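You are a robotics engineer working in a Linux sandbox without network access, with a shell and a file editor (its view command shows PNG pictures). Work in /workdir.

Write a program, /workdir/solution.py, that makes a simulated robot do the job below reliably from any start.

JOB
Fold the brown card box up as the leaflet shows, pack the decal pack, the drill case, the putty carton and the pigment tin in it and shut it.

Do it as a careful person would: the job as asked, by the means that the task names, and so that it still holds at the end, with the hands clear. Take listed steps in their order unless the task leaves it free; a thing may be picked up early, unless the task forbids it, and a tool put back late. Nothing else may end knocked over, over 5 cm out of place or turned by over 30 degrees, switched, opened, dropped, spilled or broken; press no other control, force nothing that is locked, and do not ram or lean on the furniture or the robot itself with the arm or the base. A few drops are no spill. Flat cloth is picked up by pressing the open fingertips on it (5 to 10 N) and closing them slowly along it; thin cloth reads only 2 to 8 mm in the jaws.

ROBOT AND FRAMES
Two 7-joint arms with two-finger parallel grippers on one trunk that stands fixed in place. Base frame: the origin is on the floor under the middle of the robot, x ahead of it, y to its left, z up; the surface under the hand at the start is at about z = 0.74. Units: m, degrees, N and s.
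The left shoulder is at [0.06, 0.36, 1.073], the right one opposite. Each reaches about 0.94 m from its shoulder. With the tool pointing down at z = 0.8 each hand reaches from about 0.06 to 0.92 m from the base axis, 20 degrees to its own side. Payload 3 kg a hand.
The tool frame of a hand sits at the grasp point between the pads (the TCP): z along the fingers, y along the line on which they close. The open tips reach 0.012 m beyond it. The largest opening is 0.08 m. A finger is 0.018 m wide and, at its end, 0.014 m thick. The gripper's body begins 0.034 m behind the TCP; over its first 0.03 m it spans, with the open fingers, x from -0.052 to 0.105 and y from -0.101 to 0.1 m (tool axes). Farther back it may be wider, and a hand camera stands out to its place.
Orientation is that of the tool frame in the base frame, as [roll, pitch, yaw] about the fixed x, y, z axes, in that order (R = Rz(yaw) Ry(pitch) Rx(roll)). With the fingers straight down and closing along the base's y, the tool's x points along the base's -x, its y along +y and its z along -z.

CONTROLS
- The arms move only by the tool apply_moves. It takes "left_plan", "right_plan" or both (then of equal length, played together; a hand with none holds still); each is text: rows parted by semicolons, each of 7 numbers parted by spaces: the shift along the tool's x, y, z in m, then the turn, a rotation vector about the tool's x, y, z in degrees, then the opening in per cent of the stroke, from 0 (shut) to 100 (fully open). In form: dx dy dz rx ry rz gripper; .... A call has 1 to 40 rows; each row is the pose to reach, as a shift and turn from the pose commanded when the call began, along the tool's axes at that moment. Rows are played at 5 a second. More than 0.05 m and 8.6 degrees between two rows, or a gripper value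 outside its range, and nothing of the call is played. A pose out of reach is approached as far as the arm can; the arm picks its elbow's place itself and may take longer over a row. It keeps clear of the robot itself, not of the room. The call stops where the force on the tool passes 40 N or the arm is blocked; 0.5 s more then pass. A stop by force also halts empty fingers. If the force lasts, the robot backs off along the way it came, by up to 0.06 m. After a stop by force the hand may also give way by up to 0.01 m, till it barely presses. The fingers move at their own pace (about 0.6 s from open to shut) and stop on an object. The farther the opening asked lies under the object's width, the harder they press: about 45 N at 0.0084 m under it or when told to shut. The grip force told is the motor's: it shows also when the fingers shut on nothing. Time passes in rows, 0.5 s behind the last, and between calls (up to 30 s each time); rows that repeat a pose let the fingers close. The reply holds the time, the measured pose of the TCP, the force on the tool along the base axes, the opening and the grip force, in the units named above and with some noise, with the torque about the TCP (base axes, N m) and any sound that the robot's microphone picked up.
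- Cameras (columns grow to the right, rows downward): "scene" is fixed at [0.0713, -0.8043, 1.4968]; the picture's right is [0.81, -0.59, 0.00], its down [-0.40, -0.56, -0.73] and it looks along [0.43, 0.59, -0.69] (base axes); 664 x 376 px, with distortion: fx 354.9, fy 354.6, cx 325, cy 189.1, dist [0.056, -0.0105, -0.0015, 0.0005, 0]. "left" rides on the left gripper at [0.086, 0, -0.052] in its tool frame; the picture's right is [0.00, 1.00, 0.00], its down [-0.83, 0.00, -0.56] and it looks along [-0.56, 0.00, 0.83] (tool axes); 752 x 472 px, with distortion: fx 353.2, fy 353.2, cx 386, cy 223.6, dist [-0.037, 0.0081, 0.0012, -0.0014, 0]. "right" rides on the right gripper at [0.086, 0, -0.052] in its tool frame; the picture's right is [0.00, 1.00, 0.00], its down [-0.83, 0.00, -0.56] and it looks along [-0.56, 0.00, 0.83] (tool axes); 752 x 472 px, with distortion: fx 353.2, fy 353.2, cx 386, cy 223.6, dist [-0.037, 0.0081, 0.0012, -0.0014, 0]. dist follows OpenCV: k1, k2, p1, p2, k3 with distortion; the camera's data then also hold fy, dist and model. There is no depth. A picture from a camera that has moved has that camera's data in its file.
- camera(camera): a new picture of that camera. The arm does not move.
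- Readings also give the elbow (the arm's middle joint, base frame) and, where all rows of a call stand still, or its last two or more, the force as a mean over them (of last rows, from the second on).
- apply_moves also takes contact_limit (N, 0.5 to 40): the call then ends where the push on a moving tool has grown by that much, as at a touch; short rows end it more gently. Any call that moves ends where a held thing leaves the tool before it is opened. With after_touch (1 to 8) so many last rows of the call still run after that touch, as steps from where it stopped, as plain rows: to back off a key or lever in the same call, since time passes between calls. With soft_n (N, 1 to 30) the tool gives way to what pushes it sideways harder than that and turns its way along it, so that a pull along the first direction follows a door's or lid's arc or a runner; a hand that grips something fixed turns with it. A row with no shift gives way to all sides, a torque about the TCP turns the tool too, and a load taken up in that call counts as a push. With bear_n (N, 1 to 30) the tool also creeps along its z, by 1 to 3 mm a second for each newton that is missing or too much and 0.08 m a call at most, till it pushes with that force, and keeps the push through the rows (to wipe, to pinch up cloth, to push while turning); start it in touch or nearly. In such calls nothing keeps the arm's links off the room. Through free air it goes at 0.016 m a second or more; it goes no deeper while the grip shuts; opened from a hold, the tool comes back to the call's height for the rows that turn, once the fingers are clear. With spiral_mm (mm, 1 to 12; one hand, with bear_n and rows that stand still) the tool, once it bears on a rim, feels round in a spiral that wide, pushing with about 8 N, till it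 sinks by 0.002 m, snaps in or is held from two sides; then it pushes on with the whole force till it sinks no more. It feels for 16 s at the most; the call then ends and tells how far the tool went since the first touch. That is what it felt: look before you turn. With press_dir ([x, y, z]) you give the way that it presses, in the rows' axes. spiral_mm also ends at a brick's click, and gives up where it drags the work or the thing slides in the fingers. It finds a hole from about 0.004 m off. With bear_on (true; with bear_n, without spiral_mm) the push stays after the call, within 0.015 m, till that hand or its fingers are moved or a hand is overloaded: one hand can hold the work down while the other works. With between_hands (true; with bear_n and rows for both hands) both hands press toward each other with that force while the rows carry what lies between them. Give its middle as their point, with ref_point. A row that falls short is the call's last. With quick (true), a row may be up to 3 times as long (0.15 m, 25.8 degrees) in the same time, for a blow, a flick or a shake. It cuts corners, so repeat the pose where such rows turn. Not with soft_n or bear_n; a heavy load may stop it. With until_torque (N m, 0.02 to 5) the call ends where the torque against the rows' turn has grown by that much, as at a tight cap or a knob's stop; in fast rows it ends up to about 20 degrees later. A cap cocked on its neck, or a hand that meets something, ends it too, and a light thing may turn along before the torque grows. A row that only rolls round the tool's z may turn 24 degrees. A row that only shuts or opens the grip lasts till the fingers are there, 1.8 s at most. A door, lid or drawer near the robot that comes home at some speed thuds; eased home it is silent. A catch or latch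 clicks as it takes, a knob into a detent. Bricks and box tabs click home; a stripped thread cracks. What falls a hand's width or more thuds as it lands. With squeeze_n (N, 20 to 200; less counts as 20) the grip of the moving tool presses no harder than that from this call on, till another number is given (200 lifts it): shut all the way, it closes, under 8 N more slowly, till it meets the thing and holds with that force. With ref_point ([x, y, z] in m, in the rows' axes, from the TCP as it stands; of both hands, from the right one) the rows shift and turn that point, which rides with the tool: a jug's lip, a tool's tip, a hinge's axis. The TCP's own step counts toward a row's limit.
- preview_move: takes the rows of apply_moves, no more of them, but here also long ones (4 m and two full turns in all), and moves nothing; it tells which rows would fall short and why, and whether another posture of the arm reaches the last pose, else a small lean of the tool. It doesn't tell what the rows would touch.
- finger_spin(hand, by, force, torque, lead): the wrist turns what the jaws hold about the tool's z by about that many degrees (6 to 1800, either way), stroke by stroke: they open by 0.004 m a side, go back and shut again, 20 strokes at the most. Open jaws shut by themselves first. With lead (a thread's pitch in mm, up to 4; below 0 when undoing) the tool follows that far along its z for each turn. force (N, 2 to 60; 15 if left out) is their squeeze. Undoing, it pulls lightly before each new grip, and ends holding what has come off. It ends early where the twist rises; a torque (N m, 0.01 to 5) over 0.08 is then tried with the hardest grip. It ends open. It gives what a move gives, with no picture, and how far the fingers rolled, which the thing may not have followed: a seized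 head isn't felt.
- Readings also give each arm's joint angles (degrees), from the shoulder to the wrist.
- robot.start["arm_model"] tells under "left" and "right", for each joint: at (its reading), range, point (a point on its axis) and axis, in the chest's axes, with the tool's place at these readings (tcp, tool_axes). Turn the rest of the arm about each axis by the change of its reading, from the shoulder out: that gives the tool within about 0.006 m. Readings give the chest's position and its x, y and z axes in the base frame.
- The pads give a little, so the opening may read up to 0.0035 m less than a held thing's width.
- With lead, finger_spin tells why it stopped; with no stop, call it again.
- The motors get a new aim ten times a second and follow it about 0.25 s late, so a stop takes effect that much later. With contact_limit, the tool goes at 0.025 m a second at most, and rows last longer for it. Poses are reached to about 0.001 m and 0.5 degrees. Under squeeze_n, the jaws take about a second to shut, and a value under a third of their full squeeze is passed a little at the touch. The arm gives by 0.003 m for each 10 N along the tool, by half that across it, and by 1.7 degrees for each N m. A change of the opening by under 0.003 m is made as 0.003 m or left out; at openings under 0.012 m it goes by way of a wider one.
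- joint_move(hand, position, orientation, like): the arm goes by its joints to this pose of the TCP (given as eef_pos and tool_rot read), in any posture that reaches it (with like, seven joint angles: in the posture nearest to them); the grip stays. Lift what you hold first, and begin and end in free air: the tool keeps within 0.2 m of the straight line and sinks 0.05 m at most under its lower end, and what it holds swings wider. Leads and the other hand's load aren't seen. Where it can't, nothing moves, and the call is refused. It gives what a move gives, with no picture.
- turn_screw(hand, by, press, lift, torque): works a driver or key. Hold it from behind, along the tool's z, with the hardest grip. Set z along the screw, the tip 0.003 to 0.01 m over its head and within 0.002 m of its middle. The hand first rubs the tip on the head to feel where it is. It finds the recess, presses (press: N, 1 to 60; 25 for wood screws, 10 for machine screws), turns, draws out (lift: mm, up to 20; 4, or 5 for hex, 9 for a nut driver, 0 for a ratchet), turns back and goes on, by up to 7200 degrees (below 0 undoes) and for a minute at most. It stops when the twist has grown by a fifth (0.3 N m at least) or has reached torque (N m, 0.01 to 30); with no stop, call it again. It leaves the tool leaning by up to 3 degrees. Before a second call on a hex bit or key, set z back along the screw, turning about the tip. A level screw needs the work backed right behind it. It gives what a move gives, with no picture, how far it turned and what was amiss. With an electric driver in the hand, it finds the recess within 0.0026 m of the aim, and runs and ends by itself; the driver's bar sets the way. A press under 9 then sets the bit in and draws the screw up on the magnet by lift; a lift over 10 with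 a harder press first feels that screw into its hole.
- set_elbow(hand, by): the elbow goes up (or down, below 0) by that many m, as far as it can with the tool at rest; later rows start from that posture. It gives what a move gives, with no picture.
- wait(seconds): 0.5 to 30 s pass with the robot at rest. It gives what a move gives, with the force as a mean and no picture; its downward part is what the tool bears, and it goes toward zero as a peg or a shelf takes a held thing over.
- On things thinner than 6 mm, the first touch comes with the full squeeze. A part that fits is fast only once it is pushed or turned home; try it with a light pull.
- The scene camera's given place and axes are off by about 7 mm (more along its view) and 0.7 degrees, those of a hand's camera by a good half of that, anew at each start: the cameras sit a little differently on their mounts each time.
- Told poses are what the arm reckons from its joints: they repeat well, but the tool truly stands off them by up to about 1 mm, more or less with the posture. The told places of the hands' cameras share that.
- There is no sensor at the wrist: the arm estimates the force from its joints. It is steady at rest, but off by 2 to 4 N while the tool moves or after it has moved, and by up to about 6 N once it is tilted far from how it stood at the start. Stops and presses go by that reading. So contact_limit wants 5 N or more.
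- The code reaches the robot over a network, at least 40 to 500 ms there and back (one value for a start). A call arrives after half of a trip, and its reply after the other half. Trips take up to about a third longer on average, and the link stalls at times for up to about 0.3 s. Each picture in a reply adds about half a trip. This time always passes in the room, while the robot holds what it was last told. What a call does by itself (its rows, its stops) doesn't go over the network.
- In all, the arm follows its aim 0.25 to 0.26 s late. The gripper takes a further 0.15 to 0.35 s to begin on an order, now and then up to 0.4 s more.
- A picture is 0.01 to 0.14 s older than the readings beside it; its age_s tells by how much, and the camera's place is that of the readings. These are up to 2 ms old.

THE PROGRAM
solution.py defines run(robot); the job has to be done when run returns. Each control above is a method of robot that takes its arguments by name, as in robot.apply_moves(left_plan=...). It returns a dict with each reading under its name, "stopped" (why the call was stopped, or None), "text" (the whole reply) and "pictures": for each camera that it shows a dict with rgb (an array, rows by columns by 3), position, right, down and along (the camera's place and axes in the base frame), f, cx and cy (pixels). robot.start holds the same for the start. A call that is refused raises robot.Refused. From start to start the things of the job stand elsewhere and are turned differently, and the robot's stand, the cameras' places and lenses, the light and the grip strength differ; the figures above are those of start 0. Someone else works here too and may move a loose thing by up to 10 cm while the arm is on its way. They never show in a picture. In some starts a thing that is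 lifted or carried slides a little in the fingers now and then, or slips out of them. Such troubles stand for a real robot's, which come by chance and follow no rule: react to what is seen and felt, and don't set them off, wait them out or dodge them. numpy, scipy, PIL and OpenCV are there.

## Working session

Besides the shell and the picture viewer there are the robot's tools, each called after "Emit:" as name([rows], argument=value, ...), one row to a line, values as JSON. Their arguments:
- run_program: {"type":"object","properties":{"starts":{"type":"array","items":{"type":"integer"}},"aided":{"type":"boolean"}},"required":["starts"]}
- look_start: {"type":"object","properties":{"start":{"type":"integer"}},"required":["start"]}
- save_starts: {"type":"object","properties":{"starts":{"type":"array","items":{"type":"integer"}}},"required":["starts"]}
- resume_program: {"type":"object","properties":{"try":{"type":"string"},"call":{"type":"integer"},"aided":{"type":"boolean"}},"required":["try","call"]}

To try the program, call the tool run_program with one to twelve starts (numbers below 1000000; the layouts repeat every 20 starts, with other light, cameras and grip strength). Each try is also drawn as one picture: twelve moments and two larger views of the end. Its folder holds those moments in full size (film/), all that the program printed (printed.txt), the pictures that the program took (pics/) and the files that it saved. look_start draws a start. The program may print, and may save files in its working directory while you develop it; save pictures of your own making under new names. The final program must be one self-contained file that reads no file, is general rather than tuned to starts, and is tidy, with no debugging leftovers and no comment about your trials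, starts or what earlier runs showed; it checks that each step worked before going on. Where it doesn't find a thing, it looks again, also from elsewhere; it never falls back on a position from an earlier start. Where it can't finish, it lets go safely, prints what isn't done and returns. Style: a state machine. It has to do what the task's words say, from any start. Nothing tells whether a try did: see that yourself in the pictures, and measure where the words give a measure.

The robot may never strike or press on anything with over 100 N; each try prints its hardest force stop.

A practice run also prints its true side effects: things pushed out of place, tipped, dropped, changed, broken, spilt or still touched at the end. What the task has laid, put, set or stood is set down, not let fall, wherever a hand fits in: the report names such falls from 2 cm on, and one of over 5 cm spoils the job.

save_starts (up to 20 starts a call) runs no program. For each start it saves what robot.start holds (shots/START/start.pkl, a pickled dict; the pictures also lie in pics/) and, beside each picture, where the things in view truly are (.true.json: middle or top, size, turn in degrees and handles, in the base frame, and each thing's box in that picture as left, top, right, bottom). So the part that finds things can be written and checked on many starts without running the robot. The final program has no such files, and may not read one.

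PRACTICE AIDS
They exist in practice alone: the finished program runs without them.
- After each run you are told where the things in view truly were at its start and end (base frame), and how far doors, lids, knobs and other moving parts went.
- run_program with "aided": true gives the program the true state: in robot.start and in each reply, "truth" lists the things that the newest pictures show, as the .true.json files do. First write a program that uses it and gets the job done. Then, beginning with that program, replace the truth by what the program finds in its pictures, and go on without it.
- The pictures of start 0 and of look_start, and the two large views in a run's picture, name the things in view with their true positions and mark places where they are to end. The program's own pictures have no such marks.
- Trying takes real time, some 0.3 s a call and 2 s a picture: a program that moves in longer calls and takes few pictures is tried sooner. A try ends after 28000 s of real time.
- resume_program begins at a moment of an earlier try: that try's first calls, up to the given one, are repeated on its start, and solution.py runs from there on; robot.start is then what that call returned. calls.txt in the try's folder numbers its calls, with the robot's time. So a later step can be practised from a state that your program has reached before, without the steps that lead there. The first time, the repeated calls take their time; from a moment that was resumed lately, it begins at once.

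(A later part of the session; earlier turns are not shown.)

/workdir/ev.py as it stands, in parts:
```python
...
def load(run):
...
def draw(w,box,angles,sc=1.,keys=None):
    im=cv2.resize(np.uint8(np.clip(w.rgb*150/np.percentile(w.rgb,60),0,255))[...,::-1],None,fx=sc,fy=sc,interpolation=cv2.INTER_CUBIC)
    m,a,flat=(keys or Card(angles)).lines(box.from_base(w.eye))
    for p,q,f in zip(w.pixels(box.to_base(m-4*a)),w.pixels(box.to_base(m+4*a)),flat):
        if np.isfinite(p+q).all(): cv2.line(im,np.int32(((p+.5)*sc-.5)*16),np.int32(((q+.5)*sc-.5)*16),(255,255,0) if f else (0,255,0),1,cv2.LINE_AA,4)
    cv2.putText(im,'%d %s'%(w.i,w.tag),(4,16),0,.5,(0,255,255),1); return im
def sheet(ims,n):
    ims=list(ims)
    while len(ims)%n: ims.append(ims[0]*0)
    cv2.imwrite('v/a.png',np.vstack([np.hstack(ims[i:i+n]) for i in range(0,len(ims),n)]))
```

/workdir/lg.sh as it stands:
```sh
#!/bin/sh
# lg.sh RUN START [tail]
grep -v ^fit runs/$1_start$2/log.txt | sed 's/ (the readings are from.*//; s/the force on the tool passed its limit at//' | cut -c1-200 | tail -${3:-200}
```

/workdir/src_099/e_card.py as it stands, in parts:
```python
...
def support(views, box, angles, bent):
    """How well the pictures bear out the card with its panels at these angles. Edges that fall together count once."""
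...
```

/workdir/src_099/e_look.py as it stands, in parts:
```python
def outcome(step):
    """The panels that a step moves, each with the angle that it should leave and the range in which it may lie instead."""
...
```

Emit:
run_program(starts=[121,124,127,129,130,132,135,143], aided=true)

```text
start 121: the program ran to its end; ended at 546 s after 256 calls; force stops 0; side effects: none; picture: runs/100_start121/film.png
truly, at the start (base frame, m): brown card box middle [0.464, -0.259, 0.741], turned -153.0 degrees; decal pack middle [0.507, 0.065, 0.756], turned -101.0 degrees; brown card box inside top [0.465, -0.261, 0.743], turned -153.0 degrees; drill case middle [0.439, 0.033, 0.756], turned -92.0 degrees; putty carton middle [0.574, 0.047, 0.757], turned -94.0 degrees; pigment tin middle [0.392, 0.105, 0.757], turned -97.0 degrees; brown card box lid middle [0.549, -0.43, 0.741], turned to 0.0 degrees (shut 90.0, open 0.0); brown card box back wall middle [0.508, -0.347, 0.741], turned to -0.0 degrees (shut 90.0, open 0.0); brown card box left lid wing middle [0.646, -0.385, 0.741], turned to 0.0 degrees (shut 90.0, open 0.0); brown card box left back ear middle [0.613, -0.294, 0.741], turned to 0.0 degrees (shut 90.0, open 0.0); brown card box lid flap middle [0.589, -0.509, 0.741], turned to 0.0 degrees (shut 90.0, open 0.0); brown card box right lid wing middle [0.455, -0.481, 0.741], turned to 0.0 degrees (shut 90.0, open 0.0); brown card box right back ear middle [0.402, -0.399, 0.741], turned to 0.0 degrees (shut 90.0, open 0.0); box leaflet middle [0.791, -0.256, 0.873], turned -83.0 degrees; brown card box left side middle [0.57, -0.206, 0.741], turned to -0.0 degrees (shut 90.0, open 0.0); supplies board middle [0.482, 0.058,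 0.744], turned -97.0 degrees
truly, at the end (base frame, m): brown card box middle [0.495, -0.214, 0.741], turned 179.0 degrees; brown card box wall top middle [0.496, -0.145, 0.795], turned to 90.1 degrees (shut 90.0, open 0.0); brown card box lid middle [0.495, -0.221, 0.791], turned to 94.8 degrees (shut 90.0, open 0.0); brown card box inner wall middle [0.496, -0.149, 0.768], turned to 89.3 degrees (shut 90.0, open 0.0); brown card box front wall middle [0.496, -0.142, 0.768], turned to 89.5 degrees (shut 90.0, open 0.0); brown card box lid flap middle [0.496, -0.153, 0.766], turned to 84.8 degrees (shut 90.0, open 0.0); brown card box right front ear middle [0.434, -0.145, 0.768], turned to 89.6 degrees (shut 90.0, open 0.0); brown card box right lid wing middle [0.411, -0.217, 0.772], turned to 98.6 degrees (shut 90.0, open 0.0); brown card box left lid wing middle [0.579, -0.219, 0.772], turned to 98.6 degrees (shut 90.0, open 0.0); brown card box right side middle [0.404, -0.213, 0.768], turned to 89.7 degrees (shut 90.0, open 0.0); brown card box left side middle [0.587, -0.215, 0.768], turned to 89.7 degrees (shut 90.0, open 0.0); brown card box back wall middle [0.494, -0.286, 0.768], turned to 87.8 degrees (shut 90.0, open 0.0); supplies board middle [0.482, 0.058, 0.744], turned -97.0 degrees; box leaflet middle [0.791, -0.256, 0.873], turned -83.0 degrees
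truly, parts that move: brown card box lid turns from 90 (shut) to 0 (open) degrees: 0 at the start, -1 to 94.8 on the way, 94.8 at the end; brown card box back wall turns from 90 (shut) to 0 (open) degrees: -0 at the start, -0.3 to 90.6 on the way, 87.8 at the end; brown card box left lid wing turns from 90 (shut) to 0 (open) degrees: 0 at the start, 0 to 172 on the way, 98.6 at the end; brown card box left back ear turns from 90 (shut) to 0 (open) degrees: 0 at the start, -28.4 to 163.8 on the way, 89.6 at the end; brown card box lid flap turns from 90 (shut) to 0 (open) degrees: 0 at the start, 0 to 105.8 on the way, 84.8 at the end; brown card box right lid wing turns from 90 (shut) to 0 (open) degrees: 0 at the start, 0 to 172 on the way, 98.6 at the end; brown card box right back ear turns from 90 (shut) to 0 (open) degrees: 0 at the start, -45.7 to 163.3 on the way, 89.6 at the end; brown card box left side turns from 90 (shut) to 0 (open) degrees: -0 at the start, -0 to 148.6 on the way, 89.7 at the end
The box is folded, packed and shut.

start 124: the program ran to its end; ended at 645 s after 304 calls; force stops 2, the hardest at 40 N; side effects: none; picture: runs/100_start124/film.png
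truly, at the start (base frame, m): brown card box middle [0.448, -0.187, 0.741], turned 165.0 degrees; decal pack middle [0.62, 0.138, 0.756], turned -90.0 degrees; brown card box inside top [0.447, -0.189, 0.743], turned 165.0 degrees; drill case middle [0.559, 0.093, 0.756], turned -81.0 degrees; putty carton middle [0.689, 0.133, 0.757], turned -83.0 degrees; pigment tin middle [0.5, 0.154, 0.757], turned -86.0 degrees; box leaflet middle [0.779, -0.271, 0.873], turned -77.0 degrees; brown card box left back ear middle [0.537, -0.311, 0.741], turned to 0.0 degrees (shut 90.0, open 0.0); brown card box left side middle [0.562, -0.217, 0.741], turned to -0.0 degrees (shut 90.0, open 0.0); brown card box left lid wing middle [0.502, -0.402, 0.741], turned to 0.0 degrees (shut 90.0, open 0.0); brown card box back wall middle [0.423, -0.282, 0.741], turned to -0.0 degrees (shut 90.0, open 0.0); brown card box lid middle [0.399, -0.372, 0.741], turned to -0.0 degrees (shut 90.0, open 0.0); folded blue t-shirt middle [0.737, 0.391, 0.771], turned -89.0 degrees; brown card box left front ear middle [0.587, -0.123, 0.741], turned to -0.0 degrees (shut 90.0, open 0.0); supplies board middle [0.597, 0.126, 0.744], turned -86.0 degrees; folded blue t-shirt middle [0.747, 0.395, 0.75], turned -91.0 degrees
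truly, at the end (base frame, m): brown card box middle [0.485, -0.163, 0.741], turned -179.0 degrees; brown card box wall top middle [0.484, -0.095, 0.794], turned to 92.5 degrees (shut 90.0, open 0.0); brown card box lid middle [0.485, -0.17, 0.791], turned to 94.6 degrees (shut 90.0, open 0.0); brown card box inner wall middle [0.484, -0.098, 0.768], turned to 88.0 degrees (shut 90.0, open 0.0); brown card box front wall middle [0.484, -0.092, 0.768], turned to 89.5 degrees (shut 90.0, open 0.0); brown card box lid flap middle [0.484, -0.102, 0.766], turned to 83.8 degrees (shut 90.0, open 0.0); brown card box right front ear middle [0.422, -0.096, 0.768], turned to 89.6 degrees (shut 90.0, open 0.0); brown card box left lid wing middle [0.569, -0.167, 0.771], turned to 99.0 degrees (shut 90.0, open 0.0); brown card box right lid wing middle [0.401, -0.169, 0.771], turned to 98.9 degrees (shut 90.0, open 0.0); brown card box left side middle [0.577, -0.162, 0.768], turned to 89.7 degrees (shut 90.0, open 0.0); brown card box right side middle [0.393, -0.165, 0.768], turned to 89.7 degrees (shut 90.0, open 0.0); brown card box back wall middle [0.486, -0.236, 0.768], turned to 88.2 degrees (shut 90.0, open 0.0); brown card box right back ear middle [0.424, -0.233, 0.768], turned to 89.5 degrees (shut 90.0, open 0.0); supplies board middle [0.597, 0.126, 0.744], turned -86.0 degrees; box leaflet middle [0.779, -0.271, 0.873], turned -77.0 degrees
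truly, parts that move: brown card box left back ear turns from 90 (shut) to 0 (open) degrees: 0 at the start, -29.5 to 164.4 on the way, 89.5 at the end; brown card box left side turns from 90 (shut) to 0 (open) degrees: -0 at the start, -0 to 148.9 on the way, 89.7 at the end; brown card box left lid wing turns from 90 (shut) to 0 (open) degrees: 0 at the start, 0 to 172 on the way, 99 at the end; brown card box back wall turns from 90 (shut) to 0 (open) degrees: -0 at the start, -7.5 to 90.6 on the way, 88.2 at the end; brown card box lid turns from 90 (shut) to 0 (open) degrees: -0 at the start, -1.4 to 94.6 on the way, 94.6 at the end; brown card box left front ear turns from 90 (shut) to 0 (open) degrees: -0 at the start, -29.1 to 163.9 on the way, 89.6 at the end; brown card box lid flap turns from 90 (shut) to 0 (open) degrees: 0 at the start, 0 to 104.1 on the way, 83.8 at the end; brown card box right front ear turns from 90 (shut) to 0 (open) degrees: -0 at the start, -43.3 to 163.3 on the way, 89.6 at the end
fold: a move ended early (stopped in row 8 (right hand): the force on the tool passed its limit at 40 N (the readings are from after the stop))
fold: a move ended early (stopped in row 2 (right hand): the force on the tool passed its limit at 40 N (the readings are from after the stop))
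Not done: lid press

start 127: the program ran to its end; ended at 585 s after 266 calls; force stops 0; side effects: none; picture: runs/100_start127/film.png
truly, at the start (base frame, m): brown card box middle [0.478, -0.148, 0.741], turned -168.0 degrees; decal pack middle [0.415, 0.249, 0.756], turned 1.0 degrees; brown card box inside top [0.478, -0.15, 0.743], turned -168.0 degrees; drill case middle [0.461, 0.189, 0.756], turned 10.0 degrees; putty carton middle [0.419, 0.318, 0.757], turned 8.0 degrees; pigment tin middle [0.401, 0.128, 0.757], turned 5.0 degrees; supplies board middle [0.427, 0.226, 0.744], turned 5.0 degrees; folded blue t-shirt middle [0.737, 0.441, 0.771], turned -89.0 degrees; brown card box front wall middle [0.457, -0.052, 0.741], turned to -0.0 degrees (shut 90.0, open 0.0); brown card box wall top middle [0.451, -0.023, 0.741], turned to -0.0 degrees (shut 90.0, open 0.0); brown card box left side middle [0.593, -0.123, 0.741], turned to -0.0 degrees (shut 90.0, open 0.0); brown card box left front ear middle [0.572, -0.028, 0.741], turned to -0.0 degrees (shut 90.0, open 0.0); brown card box inner wall middle [0.445, 0.006, 0.741], turned to -0.0 degrees (shut 90.0, open 0.0); folded blue t-shirt middle [0.747, 0.445, 0.75], turned -91.0 degrees; brown card box back wall middle [0.498, -0.244, 0.741], turned to -0.0 degrees (shut 90.0, open 0.0); brown card box right side middle [0.362, -0.173, 0.741], turned to -0.0 degrees (shut 90.0, open 0.0)
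truly, at the end (base frame, m): brown card box middle [0.488, -0.208, 0.741], turned -168.0 degrees; brown card box wall top middle [0.473, -0.142, 0.794], turned to 90.6 degrees (shut 90.0, open 0.0); brown card box lid middle [0.489, -0.215, 0.791], turned to 94.8 degrees (shut 90.0, open 0.0); brown card box inner wall middle [0.474, -0.145, 0.768], turned to 88.7 degrees (shut 90.0, open 0.0); brown card box front wall middle [0.472, -0.138, 0.768], turned to 89.5 degrees (shut 90.0, open 0.0); brown card box lid flap middle [0.475, -0.15, 0.766], turned to 85.0 degrees (shut 90.0, open 0.0); brown card box right front ear middle [0.412, -0.155, 0.768], turned to 89.6 degrees (shut 90.0, open 0.0); brown card box right lid wing middle [0.407, -0.231, 0.772], turned to 98.9 degrees (shut 90.0, open 0.0); brown card box left lid wing middle [0.571, -0.195, 0.772], turned to 98.9 degrees (shut 90.0, open 0.0); brown card box right side middle [0.398, -0.228, 0.768], turned to 89.7 degrees (shut 90.0, open 0.0); brown card box left side middle [0.577, -0.189, 0.768], turned to 89.7 degrees (shut 90.0, open 0.0); brown card box back wall middle [0.503, -0.279, 0.768], turned to 87.9 degrees (shut 90.0, open 0.0); box leaflet middle [0.784, -0.057, 0.873], turned -95.0 degrees; supplies board middle [0.427, 0.226, 0.744], turned 5.0 degrees
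truly, parts that move: brown card box front wall turns from 90 (shut) to 0 (open) degrees: -0 at the start, -0.1 to 90.7 on the way, 89.5 at the end; brown card box wall top turns from 90 (shut) to 0 (open) degrees: -0 at the start, -0.7 to 91 on the way, 90.6 at the end; brown card box left side turns from 90 (shut) to 0 (open) degrees: -0 at the start, -0 to 148.6 on the way, 89.7 at the end; brown card box left front ear turns from 90 (shut) to 0 (open) degrees: -0 at the start, -28 to 163.3 on the way, 89.6 at the end; brown card box inner wall turns from 90 (shut) to 0 (open) degrees: -0 at the start, -0 to 102 on the way, 88.7 at the end; brown card box back wall turns from 90 (shut) to 0 (open) degrees: -0 at the start, -0.2 to 90.6 on the way, 87.9 at the end; brown card box right side turns from 90 (shut) to 0 (open) degrees: -0 at the start, -0 to 152.3 on the way, 89.7 at the end; brown card box right back ear turns from 90 (shut) to 0 (open) degrees: 0 at the start, -42.1 to 164.1 on the way, 89.5 at the end
The box is folded, packed and shut.

start 129: the program ran to its end; ended at 612 s after 260 calls; force stops 0; side effects: none; picture: runs/100_start129/film.png
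truly, at the start (base frame, m): brown card box middle [0.402, -0.03, 0.741], turned -156.0 degrees; decal pack middle [0.448, 0.275, 0.756], turned 166.0 degrees; brown card box inside top [0.402, -0.031, 0.743], turned -156.0 degrees; drill case middle [0.42, 0.345, 0.756], turned 175.0 degrees; putty carton middle [0.426, 0.21, 0.757], turned 173.0 degrees; pigment tin middle [0.494, 0.387, 0.757], turned 170.0 degrees; brown card box left side middle [0.509, 0.019, 0.741], turned to -0.0 degrees (shut 90.0, open 0.0); brown card box left back ear middle [0.549, -0.07, 0.741], turned to 0.0 degrees (shut 90.0, open 0.0); brown card box back wall middle [0.442, -0.12, 0.741], turned to -0.0 degrees (shut 90.0, open 0.0); supplies board middle [0.442, 0.3, 0.744], turned 170.0 degrees; brown card box left front ear middle [0.469, 0.107, 0.741], turned to -0.0 degrees (shut 90.0, open 0.0); brown card box left lid wing middle [0.579, -0.163, 0.741], turned to 0.0 degrees (shut 90.0, open 0.0); brown card box front wall middle [0.361, 0.06, 0.741], turned to -0.0 degrees (shut 90.0, open 0.0); brown card box lid middle [0.48, -0.204, 0.741], turned to 0.0 degrees (shut 90.0, open 0.0); box leaflet middle [0.745, -0.149, 0.873], turned -99.0 degrees; brown card box wall top middle [0.349, 0.087, 0.741], turned to -0.0 degrees (shut 90.0, open 0.0)
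truly, at the end (base frame, m): brown card box middle [0.472, -0.254, 0.741], turned -168.0 degrees; brown card box wall top middle [0.458, -0.187, 0.794], turned to 90.5 degrees (shut 90.0, open 0.0); brown card box lid middle [0.474, -0.261, 0.791], turned to 95.0 degrees (shut 90.0, open 0.0); brown card box inner wall middle [0.459, -0.191, 0.768], turned to 88.7 degrees (shut 90.0, open 0.0); brown card box front wall middle [0.457, -0.184, 0.768], turned to 89.5 degrees (shut 90.0, open 0.0); brown card box lid flap middle [0.46, -0.195, 0.766], turned to 84.7 degrees (shut 90.0, open 0.0); brown card box right front ear middle [0.397, -0.2, 0.768], turned to 89.6 degrees (shut 90.0, open 0.0); brown card box left lid wing middle [0.555, -0.242, 0.771], turned to 99.2 degrees (shut 90.0, open 0.0); brown card box right lid wing middle [0.391, -0.276, 0.771], turned to 99.2 degrees (shut 90.0, open 0.0); brown card box left side middle [0.562, -0.235, 0.768], turned to 89.7 degrees (shut 90.0, open 0.0); brown card box right side middle [0.382, -0.273, 0.768], turned to 89.8 degrees (shut 90.0, open 0.0); brown card box back wall middle [0.487, -0.325, 0.768], turned to 87.8 degrees (shut 90.0, open 0.0); brown card box right back ear middle [0.425, -0.334, 0.768], turned to 89.6 degrees (shut 90.0, open 0.0); box leaflet middle [0.745, -0.149, 0.873], turned -99.0 degrees
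truly, parts that move: brown card box left side turns from 90 (shut) to 0 (open) degrees: -0 at the start, -0 to 150 on the way, 89.7 at the end; brown card box left back ear turns from 90 (shut) to 0 (open) degrees: 0 at the start, -33.4 to 163.2 on the way, 89.5 at the end; brown card box back wall turns from 90 (shut) to 0 (open) degrees: -0 at the start, -0.2 to 90.6 on the way, 87.8 at the end; brown card box left front ear turns from 90 (shut) to 0 (open) degrees: -0 at the start, -33.1 to 163.8 on the way, 89.6 at the end; brown card box left lid wing turns from 90 (shut) to 0 (open) degrees: 0 at the start, 0 to 172 on the way, 99.2 at the end; brown card box front wall turns from 90 (shut) to 0 (open) degrees: -0 at the start, -0.1 to 90.8 on the way, 89.5 at the end; brown card box lid turns from 90 (shut) to 0 (open) degrees: 0 at the start, -1.2 to 95 on the way, 95 at the end; brown card box wall top turns from 90 (shut) to 0 (open) degrees: -0 at the start, -0.8 to 90.5 on the way, 90.5 at the end
The box is folded, packed and shut.

start 130: the program ran to its end; ended at 565 s after 263 calls; force stops 0; side effects: none; picture: runs/100_start130/film.png
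truly, at the start (base frame, m): brown card box middle [0.436, -0.178, 0.741], turned -178.0 degrees; decal pack middle [0.627, 0.169, 0.756], turned -97.0 degrees; brown card box inside top [0.436, -0.18, 0.743], turned -178.0 degrees; drill case middle [0.561, 0.133, 0.756], turned -88.0 degrees; putty carton middle [0.694, 0.156, 0.757], turned -90.0 degrees; pigment tin middle [0.509, 0.2, 0.757], turned -93.0 degrees; brown card box left back ear middle [0.556, -0.273, 0.741], turned to 0.0 degrees (shut 90.0, open 0.0); brown card box left side middle [0.554, -0.175, 0.741], turned to -0.0 degrees (shut 90.0, open 0.0); supplies board middle [0.603, 0.161, 0.744], turned -93.0 degrees; brown card box back wall middle [0.438, -0.277, 0.741], turned to -0.0 degrees (shut 90.0, open 0.0); brown card box left lid wing middle [0.548, -0.37, 0.741], turned to 0.0 degrees (shut 90.0, open 0.0); brown card box left front ear middle [0.551, -0.078, 0.741], turned to -0.0 degrees (shut 90.0, open 0.0); brown card box lid middle [0.441, -0.37, 0.741], turned to 0.0 degrees (shut 90.0, open 0.0); brown card box front wall middle [0.433, -0.08, 0.741], turned to -0.0 degrees (shut 90.0, open 0.0); brown card box wall top middle [0.432, -0.05, 0.741], turned to -0.0 degrees (shut 90.0, open 0.0); brown card box inner wall middle [0.431, -0.021, 0.741], turned to 0.0 degrees (shut 90.0, open 0.0)
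truly, at the end (base frame, m): brown card box middle [0.546, -0.183, 0.741], turned -176.0 degrees; brown card box wall top middle [0.541, -0.115, 0.795], turned to 89.9 degrees (shut 90.0, open 0.0); brown card box lid middle [0.546, -0.19, 0.791], turned to 94.8 degrees (shut 90.0, open 0.0); brown card box inner wall middle [0.541, -0.119, 0.768], turned to 89.4 degrees (shut 90.0, open 0.0); brown card box front wall middle [0.541, -0.111, 0.768], turned to 89.5 degrees (shut 90.0, open 0.0); brown card box lid flap middle [0.542, -0.123, 0.766], turned to 84.9 degrees (shut 90.0, open 0.0); brown card box right front ear middle [0.479, -0.119, 0.768], turned to 89.6 degrees (shut 90.0, open 0.0); brown card box right lid wing middle [0.462, -0.193, 0.772], turned to 98.4 degrees (shut 90.0, open 0.0); brown card box left lid wing middle [0.63, -0.183, 0.772], turned to 98.5 degrees (shut 90.0, open 0.0); brown card box right side middle [0.454, -0.189, 0.768], turned to 89.7 degrees (shut 90.0, open 0.0); brown card box left side middle [0.637, -0.177, 0.768], turned to 89.7 degrees (shut 90.0, open 0.0); brown card box back wall middle [0.55, -0.256, 0.768], turned to 87.8 degrees (shut 90.0, open 0.0); box leaflet middle [0.872, -0.152, 0.873], turned -97.0 degrees; supplies board middle [0.603, 0.161, 0.744], turned -93.0 degrees
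truly, parts that move: brown card box left back ear turns from 90 (shut) to 0 (open) degrees: 0 at the start, -28.7 to 162 on the way, 89.6 at the end; brown card box left side turns from 90 (shut) to 0 (open) degrees: -0 at the start, -0 to 148.7 on the way, 89.7 at the end; brown card box back wall turns from 90 (shut) to 0 (open) degrees: -0 at the start, -0.4 to 90.6 on the way, 87.8 at the end; brown card box left lid wing turns from 90 (shut) to 0 (open) degrees: 0 at the start, 0 to 172 on the way, 98.5 at the end; brown card box left front ear turns from 90 (shut) to 0 (open) degrees: -0 at the start, -28.4 to 165.1 on the way, 89.6 at the end; brown card box lid turns from 90 (shut) to 0 (open) degrees: 0 at the start, -1.4 to 94.8 on the way, 94.8 at the end; brown card box front wall turns from 90 (shut) to 0 (open) degrees: -0 at the start, -0.1 to 90.7 on the way, 89.5 at the end; brown card box wall top turns from 90 (shut) to 0 (open) degrees: -0 at the start, -0.7 to 90.4 on the way, 89.9 at the end
fold: the edge has slipped off the pad
pick: nothing of the right width is in the fingers
The box is folded, packed and shut.

start 132: the program ran to its end; ended at 542 s after 248 calls; force stops 0; side effects: none; picture: runs/100_start132/film.png
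truly, at the start (base frame, m): brown card box middle [0.593, -0.223, 0.741], turned 163.0 degrees; decal pack middle [0.582, 0.203, 0.756], turned -7.0 degrees; brown card box inside top [0.593, -0.224, 0.743], turned 163.0 degrees; drill case middle [0.619, 0.137, 0.756], turned 2.0 degrees; putty carton middle [0.596, 0.271, 0.757], turned 0.0 degrees; pigment tin middle [0.551, 0.086, 0.757], turned -3.0 degrees; supplies board middle [0.591, 0.179, 0.744], turned -3.0 degrees; brown card box right side middle [0.48, -0.188, 0.741], turned to -0.0 degrees (shut 90.0, open 0.0); brown card box right front ear middle [0.509, -0.095, 0.741], turned to -0.0 degrees (shut 90.0, open 0.0); brown card box right back ear middle [0.452, -0.282, 0.741], turned to 0.0 degrees (shut 90.0, open 0.0); brown card box front wall middle [0.622, -0.128, 0.741], turned to -0.0 degrees (shut 90.0, open 0.0); brown card box back wall middle [0.565, -0.317, 0.741], turned to -0.0 degrees (shut 90.0, open 0.0); brown card box wall top middle [0.631, -0.1, 0.741], turned to -0.0 degrees (shut 90.0, open 0.0); brown card box inner wall middle [0.639, -0.072, 0.741], turned to -0.0 degrees (shut 90.0, open 0.0); brown card box right lid wing middle [0.435, -0.378, 0.741], turned to 0.0 degrees (shut 90.0, open 0.0); brown card box lid middle [0.538, -0.406, 0.741], turned to 0.0 degrees (shut 90.0, open 0.0)
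truly, at the end (base frame, m): brown card box middle [0.522, -0.174, 0.741], turned 176.0 degrees; brown card box wall top middle [0.527, -0.106, 0.795], turned to 90.1 degrees (shut 90.0, open 0.0); brown card box lid middle [0.521, -0.181, 0.791], turned to 94.8 degrees (shut 90.0, open 0.0); brown card box inner wall middle [0.527, -0.109, 0.768], turned to 89.2 degrees (shut 90.0, open 0.0); brown card box front wall middle [0.527, -0.102, 0.768], turned to 89.5 degrees (shut 90.0, open 0.0); brown card box lid flap middle [0.526, -0.114, 0.766], turned to 84.9 degrees (shut 90.0, open 0.0); brown card box right front ear middle [0.465, -0.101, 0.768], turned to 89.6 degrees (shut 90.0, open 0.0); brown card box left lid wing middle [0.605, -0.185, 0.772], turned to 98.7 degrees (shut 90.0, open 0.0); brown card box right lid wing middle [0.438, -0.172, 0.772], turned to 98.7 degrees (shut 90.0, open 0.0); brown card box left side middle [0.613, -0.181, 0.768], turned to 89.7 degrees (shut 90.0, open 0.0); brown card box right side middle [0.431, -0.167, 0.768], turned to 89.7 degrees (shut 90.0, open 0.0); brown card box back wall middle [0.516, -0.246, 0.768], turned to 87.8 degrees (shut 90.0, open 0.0); brown card box right back ear middle [0.455, -0.238, 0.768], turned to 89.6 degrees (shut 90.0, open 0.0); supplies board middle [0.591, 0.179, 0.744], turned -3.0 degrees; box leaflet middle [0.879, -0.108, 0.873], turned -73.0 degrees
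truly, parts that move: brown card box right side turns from 90 (shut) to 0 (open) degrees: -0 at the start, -0 to 151.1 on the way, 89.7 at the end; brown card box right front ear turns from 90 (shut) to 0 (open) degrees: -0 at the start, -37.3 to 163.8 on the way, 89.6 at the end; brown card box right back ear turns from 90 (shut) to 0 (open) degrees: 0 at the start, -37.7 to 162.3 on the way, 89.6 at the end; brown card box front wall turns from 90 (shut) to 0 (open) degrees: -0 at the start, -0.1 to 90.8 on the way, 89.5 at the end; brown card box back wall turns from 90 (shut) to 0 (open) degrees: -0 at the start, -0.4 to 90.6 on the way, 87.8 at the end; brown card box wall top turns from 90 (shut) to 0 (open) degrees: -0 at the start, -0.7 to 90.1 on the way, 90.1 at the end; brown card box inner wall turns from 90 (shut) to 0 (open) degrees: -0 at the start, -0 to 104 on the way, 89.2 at the end; brown card box right lid wing turns from 90 (shut) to 0 (open) degrees: 0 at the start, 0 to 172 on the way, 98.7 at the end
The box is folded, packed and shut.

start 135: the program ran to its end; ended at 647 s after 260 calls; force stops 0; side effects: none; picture: runs/100_start135/film.png
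truly, at the start (base frame, m): brown card box middle [0.457, -0.275, 0.741], turned 172.0 degrees; decal pack middle [0.478, 0.102, 0.756], turned -94.0 degrees; brown card box inside top [0.457, -0.277, 0.743], turned 172.0 degrees; drill case middle [0.414, 0.062, 0.756], turned -85.0 degrees; putty carton middle [0.546, 0.092, 0.757], turned -87.0 degrees; pigment tin middle [0.359, 0.127, 0.757], turned -90.0 degrees; brown card box left back ear middle [0.561, -0.388, 0.741], turned to 0.0 degrees (shut 90.0, open 0.0); brown card box left side middle [0.574, -0.291, 0.741], turned to -0.0 degrees (shut 90.0, open 0.0); brown card box left lid wing middle [0.536, -0.482, 0.741], turned to 0.0 degrees (shut 90.0, open 0.0); brown card box back wall middle [0.444, -0.373, 0.741], turned to -0.0 degrees (shut 90.0, open 0.0); folded blue t-shirt middle [0.737, 0.341, 0.771], turned -89.0 degrees; brown card box left front ear middle [0.587, -0.195, 0.741], turned to -0.0 degrees (shut 90.0, open 0.0); box leaflet middle [0.814, -0.183, 0.873], turned -104.0 degrees; brown card box lid middle [0.431, -0.465, 0.741], turned to 0.0 degrees (shut 90.0, open 0.0); folded blue t-shirt middle [0.747, 0.345, 0.75], turned -91.0 degrees; supplies board middle [0.454, 0.092, 0.744], turned -90.0 degrees
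truly, at the end (base frame, m): brown card box middle [0.491, -0.231, 0.741], turned -171.0 degrees; brown card box wall top middle [0.48, -0.163, 0.794], turned to 91.0 degrees (shut 90.0, open 0.0); brown card box lid middle [0.492, -0.238, 0.791], turned to 94.8 degrees (shut 90.0, open 0.0); brown card box inner wall middle [0.481, -0.167, 0.768], turned to 88.3 degrees (shut 90.0, open 0.0); brown card box front wall middle [0.48, -0.16, 0.768], turned to 89.5 degrees (shut 90.0, open 0.0); brown card box lid flap middle [0.481, -0.171, 0.766], turned to 85.0 degrees (shut 90.0, open 0.0); brown card box right front ear middle [0.419, -0.173, 0.768], turned to 89.6 degrees (shut 90.0, open 0.0); brown card box right lid wing middle [0.409, -0.248, 0.772], turned to 99.4 degrees (shut 90.0, open 0.0); brown card box left lid wing middle [0.574, -0.222, 0.772], turned to 99.2 degrees (shut 90.0, open 0.0); brown card box right side middle [0.4, -0.245, 0.768], turned to 89.7 degrees (shut 90.0, open 0.0); brown card box left side middle [0.581, -0.216, 0.768], turned to 89.7 degrees (shut 90.0, open 0.0); brown card box back wall middle [0.502, -0.302, 0.768], turned to 87.9 degrees (shut 90.0, open 0.0); brown card box right back ear middle [0.44, -0.308, 0.768], turned to 89.5 degrees (shut 90.0, open 0.0); supplies board middle [0.454, 0.092, 0.744], turned -90.0 degrees; box leaflet middle [0.814, -0.183, 0.873], turned -104.0 degrees
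truly, parts that move: brown card box left back ear turns from 90 (shut) to 0 (open) degrees: 0 at the start, -31.4 to 164.4 on the way, 89.5 at the end; brown card box left side turns from 90 (shut) to 0 (open) degrees: -0 at the start, -0 to 149.4 on the way, 89.7 at the end; brown card box left lid wing turns from 90 (shut) to 0 (open) degrees: 0 at the start, 0 to 172 on the way, 99.2 at the end; brown card box back wall turns from 90 (shut) to 0 (open) degrees: -0 at the start, -0.2 to 90.7 on the way, 87.9 at the end; brown card box left front ear turns from 90 (shut) to 0 (open) degrees: -0 at the start, -31 to 167 on the way, 89.6 at the end; brown card box lid turns from 90 (shut) to 0 (open) degrees: 0 at the start, -1.2 to 94.8 on the way, 94.8 at the end; brown card box lid flap turns from 90 (shut) to 0 (open) degrees: 0 at the start, 0 to 104.3 on the way, 85 at the end; brown card box right front ear turns from 90 (shut) to 0 (open) degrees: -0 at the start, -41.6 to 162.5 on the way, 89.6 at the end
fold: the edge has slipped off the pad
The box is folded, packed and shut.

start 143: the program ran to its end; ended at 634 s after 293 calls; force stops 1, the hardest at 40 N; side effects: none; picture: runs/100_start143/film.png
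truly, at the start (base frame, m): brown card box middle [0.437, -0.297, 0.741], turned -8.0 degrees; decal pack middle [0.392, 0.14, 0.756], turned 168.0 degrees; brown card box inside top [0.437, -0.295, 0.743], turned -8.0 degrees; drill case middle [0.362, 0.209, 0.756], turned 177.0 degrees; putty carton middle [0.373, 0.074, 0.757], turned 175.0 degrees; pigment tin middle [0.434, 0.254, 0.757], turned 172.0 degrees; brown card box right back ear middle [0.568, -0.218, 0.741], turned to 0.0 degrees (shut 90.0, open 0.0); brown card box right side middle [0.553, -0.314, 0.741], turned to -0.0 degrees (shut 90.0, open 0.0); brown card box back wall middle [0.451, -0.2, 0.741], turned to -0.0 degrees (shut 90.0, open 0.0); brown card box right lid wing middle [0.571, -0.121, 0.741], turned to 0.0 degrees (shut 90.0, open 0.0); brown card box right front ear middle [0.539, -0.411, 0.741], turned to -0.0 degrees (shut 90.0, open 0.0); brown card box lid middle [0.465, -0.108, 0.741], turned to 0.0 degrees (shut 90.0, open 0.0); box leaflet middle [0.8, -0.192, 0.873], turned -82.0 degrees; brown card box front wall middle [0.422, -0.394, 0.741], turned to -0.0 degrees (shut 90.0, open 0.0); brown card box wall top middle [0.418, -0.424, 0.741], turned to -0.0 degrees (shut 90.0, open 0.0); brown card box left back ear middle [0.334, -0.183, 0.741], turned to 0.0 degrees (shut 90.0, open 0.0)
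truly, at the end (base frame, m): brown card box middle [0.479, -0.235, 0.741], turned -168.0 degrees; brown card box wall top middle [0.465, -0.168, 0.795], turned to 89.8 degrees (shut 90.0, open 0.0); brown card box lid middle [0.481, -0.242, 0.791], turned to 94.5 degrees (shut 90.0, open 0.0); brown card box inner wall middle [0.466, -0.172, 0.768], turned to 89.5 degrees (shut 90.0, open 0.0); brown card box front wall middle [0.465, -0.165, 0.768], turned to 89.5 degrees (shut 90.0, open 0.0); brown card box lid flap middle [0.467, -0.176, 0.766], turned to 85.2 degrees (shut 90.0, open 0.0); brown card box right front ear middle [0.404, -0.181, 0.768], turned to 89.6 degrees (shut 90.0, open 0.0); brown card box right lid wing middle [0.398, -0.257, 0.772], turned to 98.8 degrees (shut 90.0, open 0.0); brown card box left lid wing middle [0.562, -0.223, 0.772], turned to 98.5 degrees (shut 90.0, open 0.0); brown card box right side middle [0.389, -0.254, 0.768], turned to 89.7 degrees (shut 90.0, open 0.0); brown card box left side middle [0.569, -0.217, 0.768], turned to 89.7 degrees (shut 90.0, open 0.0); brown card box back wall middle [0.494, -0.306, 0.768], turned to 88.1 degrees (shut 90.0, open 0.0); brown card box right back ear middle [0.432, -0.315, 0.768], turned to 89.5 degrees (shut 90.0, open 0.0); box leaflet middle [0.8, -0.192, 0.873], turned -82.0 degrees; supplies board middle [0.386, 0.165, 0.744], turned 172.0 degrees
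truly, parts that move: brown card box right back ear turns from 90 (shut) to 0 (open) degrees: 0 at the start, -31.2 to 165.1 on the way, 89.5 at the end; brown card box right side turns from 90 (shut) to 0 (open) degrees: -0 at the start, -0 to 149.4 on the way, 89.7 at the end; brown card box back wall turns from 90 (shut) to 0 (open) degrees: -0 at the start, -0.3 to 90.6 on the way, 88.1 at the end; brown card box right lid wing turns from 90 (shut) to 0 (open) degrees: 0 at the start, 0 to 172 on the way, 98.8 at the end; brown card box right front ear turns from 90 (shut) to 0 (open) degrees: -0 at the start, -30.8 to 172 on the way, 89.6 at the end; brown card box lid turns from 90 (shut) to 0 (open) degrees: 0 at the start, -1.2 to 94.5 on the way, 94.5 at the end; brown card box front wall turns from 90 (shut) to 0 (open) degrees: -0 at the start, -0.2 to 91.1 on the way, 89.5 at the end; brown card box wall top turns from 90 (shut) to 0 (open) degrees: -0 at the start, -0.7 to 96.7 on the way, 89.8 at the end
fold: the edge has slipped off the pad
fold: a move ended early (stopped in row 2 (right hand): the force on the tool passed its limit at 40 N (the readings are from after the stop))
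pick: a move ended early (stopped in row 5 (left hand): the held thing left the tool)
The box is folded, packed and shut.
```

```bash
cd /workdir; echo --124; ./lg.sh 100 124 600 | grep -B7 -A4 "!! a move ended" | grep -v '>>' | cut -c1-160; ./lg.sh 100 124 600 | awk '/lid press/{f=1} f' | head -12 | cut -c1-160; echo --143;  ./lg.sh 100 143 600 | grep -B6 -A2 "!! a move ended early (stopped in row 2" | grep -v '>>' | cut -c1-160; for s in 130 135 143; do echo --$s; ./lg.sh 100 $s 600 | grep -B3 -A12 "slipped off" | grep "lag\|lifted\|off l\|not made" | cut -c1-150; done; for s in 121 124 127 129 132; do ./lg.sh 100 $s 600 | grep "lifted\|off l" | cut -c1-100; done
```

```text
--124
#127 287s rolled l[0 -7 52] g51 F[2 -10 16] S-=88 ef+=100 ef-=97 F=91 T=75 I=29 B=0
#130 292s fold seen l[0 -73 190] g80 F[-1 -1 0] F=51 T=40 I=13 | box [1.4 -1.4 0.1] 
  misread T 50/40 I 5/13
== fold [('inner wall', 0)] [ 480 -199  194]
#131 301s over l[1 -55 45] g52 F[-1 -1 4] ef+=94 ef-=95 F=91 T=81 I=26
#132 306s shut l[1 -68 23] g13 F[0 -4 13] r[0 195 5] g80 F[0 0 21] ef+=91 ef-=91 T=71 I=101 | box [1.9 -2.6 0.2] 
!! a move ended early (stopped in row 8 (right hand):  40 N
#133 308s trouble l[1 -71 16] g9 F[-1 1 -3] r[-1 194 7] g80 F[0 -3 5] T=78 B=-8 L=2 fl=2 | box [1.2 -2.3 0.3] 3
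== back_off [('inner wall', 0)] [ 480 -199  194]
#140 321s find_box seen l[-1 -67 190] g80 F[0 -1 -1] r[0 194 171] g80 F[1 0 -1] B=-0 L=0 | box [1. -0.3 0.2] 
  misread T 87/78
--
== fold [('wing', 1)] [ 478 -198  194]
#158 375s held r[48 215 5] g26 F[3 -2 14] w+=172
untwist right [  76   34  -81  138   42   41 -141] [   0    3   -8  141  -12   32 -102]
#162 381s fold seen r[3 250 160] g80 F[-1 -1 -2]
#165 385s grip seen l[1 -68 36] g9 F[-1 1 -1] r[0 250 160] g80 F[1 -1 -2]
== fold [('wing', -1)] [ 485 -171  179]
!! a move ended early (stopped in row 2 (right hand):  40 N
#168 391s trouble r[-79 215 7] g73 F[1 1 -1] w-=44 | box [1.1 -1.2 0.3] 
== back_off [('wing', -1)] [ 485 -171  179]
#174 401s find_box seen l[0 -69 191] g80 F[-1 0 -1] r[1 251 161] g80 F[-1 -1 -1] w+=99 w-=19 | box [1.2 0.5 0.2] 
!! not made ('wing', -1) 2 {'w-': 19}
== shut [('lid press', 0)] [ 485 -162  180]
#270 597s pressed l[-1 -41 51] g50 F[-1 0 4]
#274 600s find_box seen l[1 -61 190] g80 F[-1 1 0] r[2 354 126] g80 F[1 -1 -2] | box [1.6 0. 0.1] 
  misread L 84/94
!! not made ('lid press', 0) 2 {'B': 89, 'L': 84}
== shut [('lid press', 0)] [ 486 -162  180]
#275 605s pressed l[0 -41 52] g50 F[0 -2 3]
#279 608s find_box seen l[0 -60 190] g80 F[-1 -1 0] r[0 352 126] g80 F[0 0 -1] fl=85
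  misread L 84/94
!! not made ('lid press', 0) 2 {'B': 89, 'L': 84}
== shut [('lid press', 0)] [ 486 -163  180]
#280 612s pressed l[-1 -42 51] g50 F[-2 2 4]
--143
#161 370s fold seen l[0 -67 190] g80 F[0 2 2] | box [-0.2 -0.1 -0.1] 
  misread I 81/99
#162 377s tray l[0 -69 36] g9 F[-2 -2 3]
#164 380s grip seen r[0 251 160] g80 F[0 0 0] S+=89 S-=89
== fold [('wing', 1)] [ 479 -241  551]
!! a move ended early (stopped in row 2 (right hand):  40 N
#167 388s trouble r[78 215 6] g74 F[1 2 0] w+=40 | box [-1.4 0.2 0.1] 
== back_off [('wing', 1)] [ 479 -241  551]
--130
#105 235s lag -0.1 table 0.6 l[0 -151 2] g80 F[0 -1 7]
#107 240s lifted l[0 -117 44] g80 F[0 -2 0] r[0 200 4] g80 F[-2 7 22] T=4 | box [-0.4 2.6 -0.1] 
#108 241s off l[0 -147 43] g80 F[0 0 0]
!! not made ('front wall', 0) 0 {'F': 3, 'T': 0, 'I': 0, 'S-': 86, 'S+': 86}
#121 269s lag -0.3 table 0.7 l[0 -150 2] g80 F[-1 -2 6]
#123 273s lifted l[-1 -121 46] g80 F[-1 -8 2] r[-1 199 5] g80 F[-3 5 21] F=6 T=27 I=18 | box [-0.9 1.7 -0.1] 
#124 274s off l[1 -147 43] g80 F[-1 0 0] F=0 T=9 I=5
--135
#118 298s lag 0.0 table 0.3 l[0 -151 2] g80 F[2 -1 7]
#120 303s lifted l[0 -118 44] g80 F[2 1 0] r[1 199 5] g80 F[1 7 26] T=3 I=2 | box [0.4 3.4 -0.2] 
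#121 304s off l[0 -148 44] g80 F[3 0 0]
!! not made ('front wall', 0) 0 {'F': 3, 'T': 0, 'I': 0, 'S-': 86, 'S+': 89}
#133 336s lag 0.1 table 0.4 l[0 -150 2] g80 F[2 -1 7]
#135 340s lifted l[-1 -119 45] g80 F[4 -7 4] r[0 199 5] g80 F[0 5 18] F=6 T=27 I=19 | box [0.4 3. 0. ] 
#136 342s off l[0 -147 43] g80 F[3 1 0] F=0 T=10 I=6
--143
#122 280s lag -0.8 table 1.0 l[1 -150 3] g80 F[0 0 6]
#124 285s lifted l[0 -118 46] g80 F[0 -1 1] r[0 199 5] g80 F[-2 7 18] T=3 I=2 | box [-0.2 3.2 -0.2] 
#125 286s off l[1 -147 44] g80 F[-1 1 0]
!! not made ('front wall', 0) 0 {'F': 3, 'T': 0, 'I': 0, 'S-': 85, 'S+': 86}
#137 312s lag 1.0 table 0.7 l[-1 -150 2] g80 F[1 -2 9]
#139 317s lifted l[-2 -120 44] g80 F[0 -8 3] r[0 200 5] g80 F[-2 7 18] F=5 T=26 I=20 | box [-0.1 3.4 -0.1] 
#140 318s off l[-1 -148 44] g80 F[1 -1 0] F=0 T=9 I=6
#123 272s lifted l[-1 -119 46] g80 F[0 -8 3] r[1 199 5] g80 F[-1 9 21] T=30 I=22 | box [-0. 3.6 -0.2
#124 273s off l[0 -146 44] g80 F[-1 0 -1] T=9 I=6
#120 268s lifted l[-1 -120 45] g80 F[0 -8 3] r[0 201 5] g80 F[-1 4 21] T=30 I=21 | box [1.6 3.6 -0. 
#121 269s off l[0 -147 43] g80 F[0 1 0] T=10 I=6
#120 272s lifted l[-1 -120 46] g80 F[1 -9 4] r[1 200 5] g80 F[-1 7 16] T=28 I=20 | box [-0. 3.6 -0.2
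#121 274s off l[-1 -147 44] g80 F[-1 0 0] T=8 I=4
#131 308s lifted l[-2 -120 46] g80 F[-1 -8 2] r[0 199 5] g80 F[-2 5 21] T=28 I=20 | box [1.7 3.6 0.2
#132 309s off l[-1 -148 44] g80 F[1 1 1] T=8 I=4
#111 255s lifted l[0 -121 46] g80 F[0 -7 4] r[0 199 5] g80 F[0 6 18] T=28 I=19 | box [0.2 3. -0.1] 
#112 256s off l[1 -148 44] g80 F[-2 2 1] T=8 I=4
```

```bash
cd /workdir && cat > t41.py <<'E'
from ev import *
import os
def last(run):
    vs=load(run); return [w for w in vs if 'lid press' in w.tag][:2] or vs[-2:]
loose=outcome(('lid press',0))
for run in ['100_start124','100_start121','100_start127','100_start129','100_start130','100_start132','100_start135','100_start143','093_start102','093_start108']:
    vs=load(run)[-2:]; A=vs[0].angles; box=vs[0].true
    print(run,'%.0f'%A['lid',0],[np.round([support([w],box,A|{('lid',0):a},loose) for a in (76,80,84,88,91,94)],1) for w in vs])
vs=load('100_start124')[-2:]
sheet([draw(w,vs[0].true,vs[0].angles|{('lid',0):a})[60:420,100:652] for a in (94,84) for w in vs],2)
E
python3 t41.py
```

```text
100_start124 95 [array([-1.1, -2.2,  1.9, -0.5,  1.5,  2.2]), array([-1. , -0.3,  0.9, -0.7,  0.5,  0.1])]
100_start121 95 [array([ 0.1, -1.4,  1.4,  0.3, -1.6,  0.3]), array([-0.6,  0.2, -0.2, -0.8,  1.4,  0.6])]
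100_start127 95 [array([0.1, 0.2, 2.7, 0.1, 0.4, 2.3]), array([ 0.7,  0. ,  0.2,  0.6,  0.8, -0.3])]
100_start129 95 [array([-0.5, -1.6,  1.7,  0.5, -1.7,  1.3]), array([ 0.4,  0.7,  0.5, -0.3,  1.6,  0.7])]
100_start130 95 [array([-0.5, -0.4,  2.6,  0.1, -0.1,  2.2]), array([-0.7, -0.3, -0.4, -0.7,  1.1,  0.3])]
100_start132 95 [array([ 0. , -1. ,  1.7,  0.2, -0.5,  1.7]), array([ 0.2, -0.1,  0.4, -0. ,  1.8,  0.9])]
100_start135 95 [array([ 0.1, -0.6,  2.4,  0.7, -0.4,  1.8]), array([-1.2, -1. ,  0.4, -0.7,  0.7,  0.1])]
100_start143 94 [array([-0.5,  0.4,  2.8, -0.3,  0.8,  2.3]), array([-1.2, -1.2, -0.8, -0.8,  0.5, -0.2])]
093_start102 95 [array([ 0.2, -0.8,  2.3, -0.2,  0. ,  2.1]), array([ 0.8,  0.1, -0.1,  0.6,  0.5, -0.2])]
093_start108 95 [array([-0.4, -0.7,  1.9,  1.3, -0.3,  1.8]), array([-0.3,  0.7, -0.3, -0.1,  1.7,  0.9])]
```

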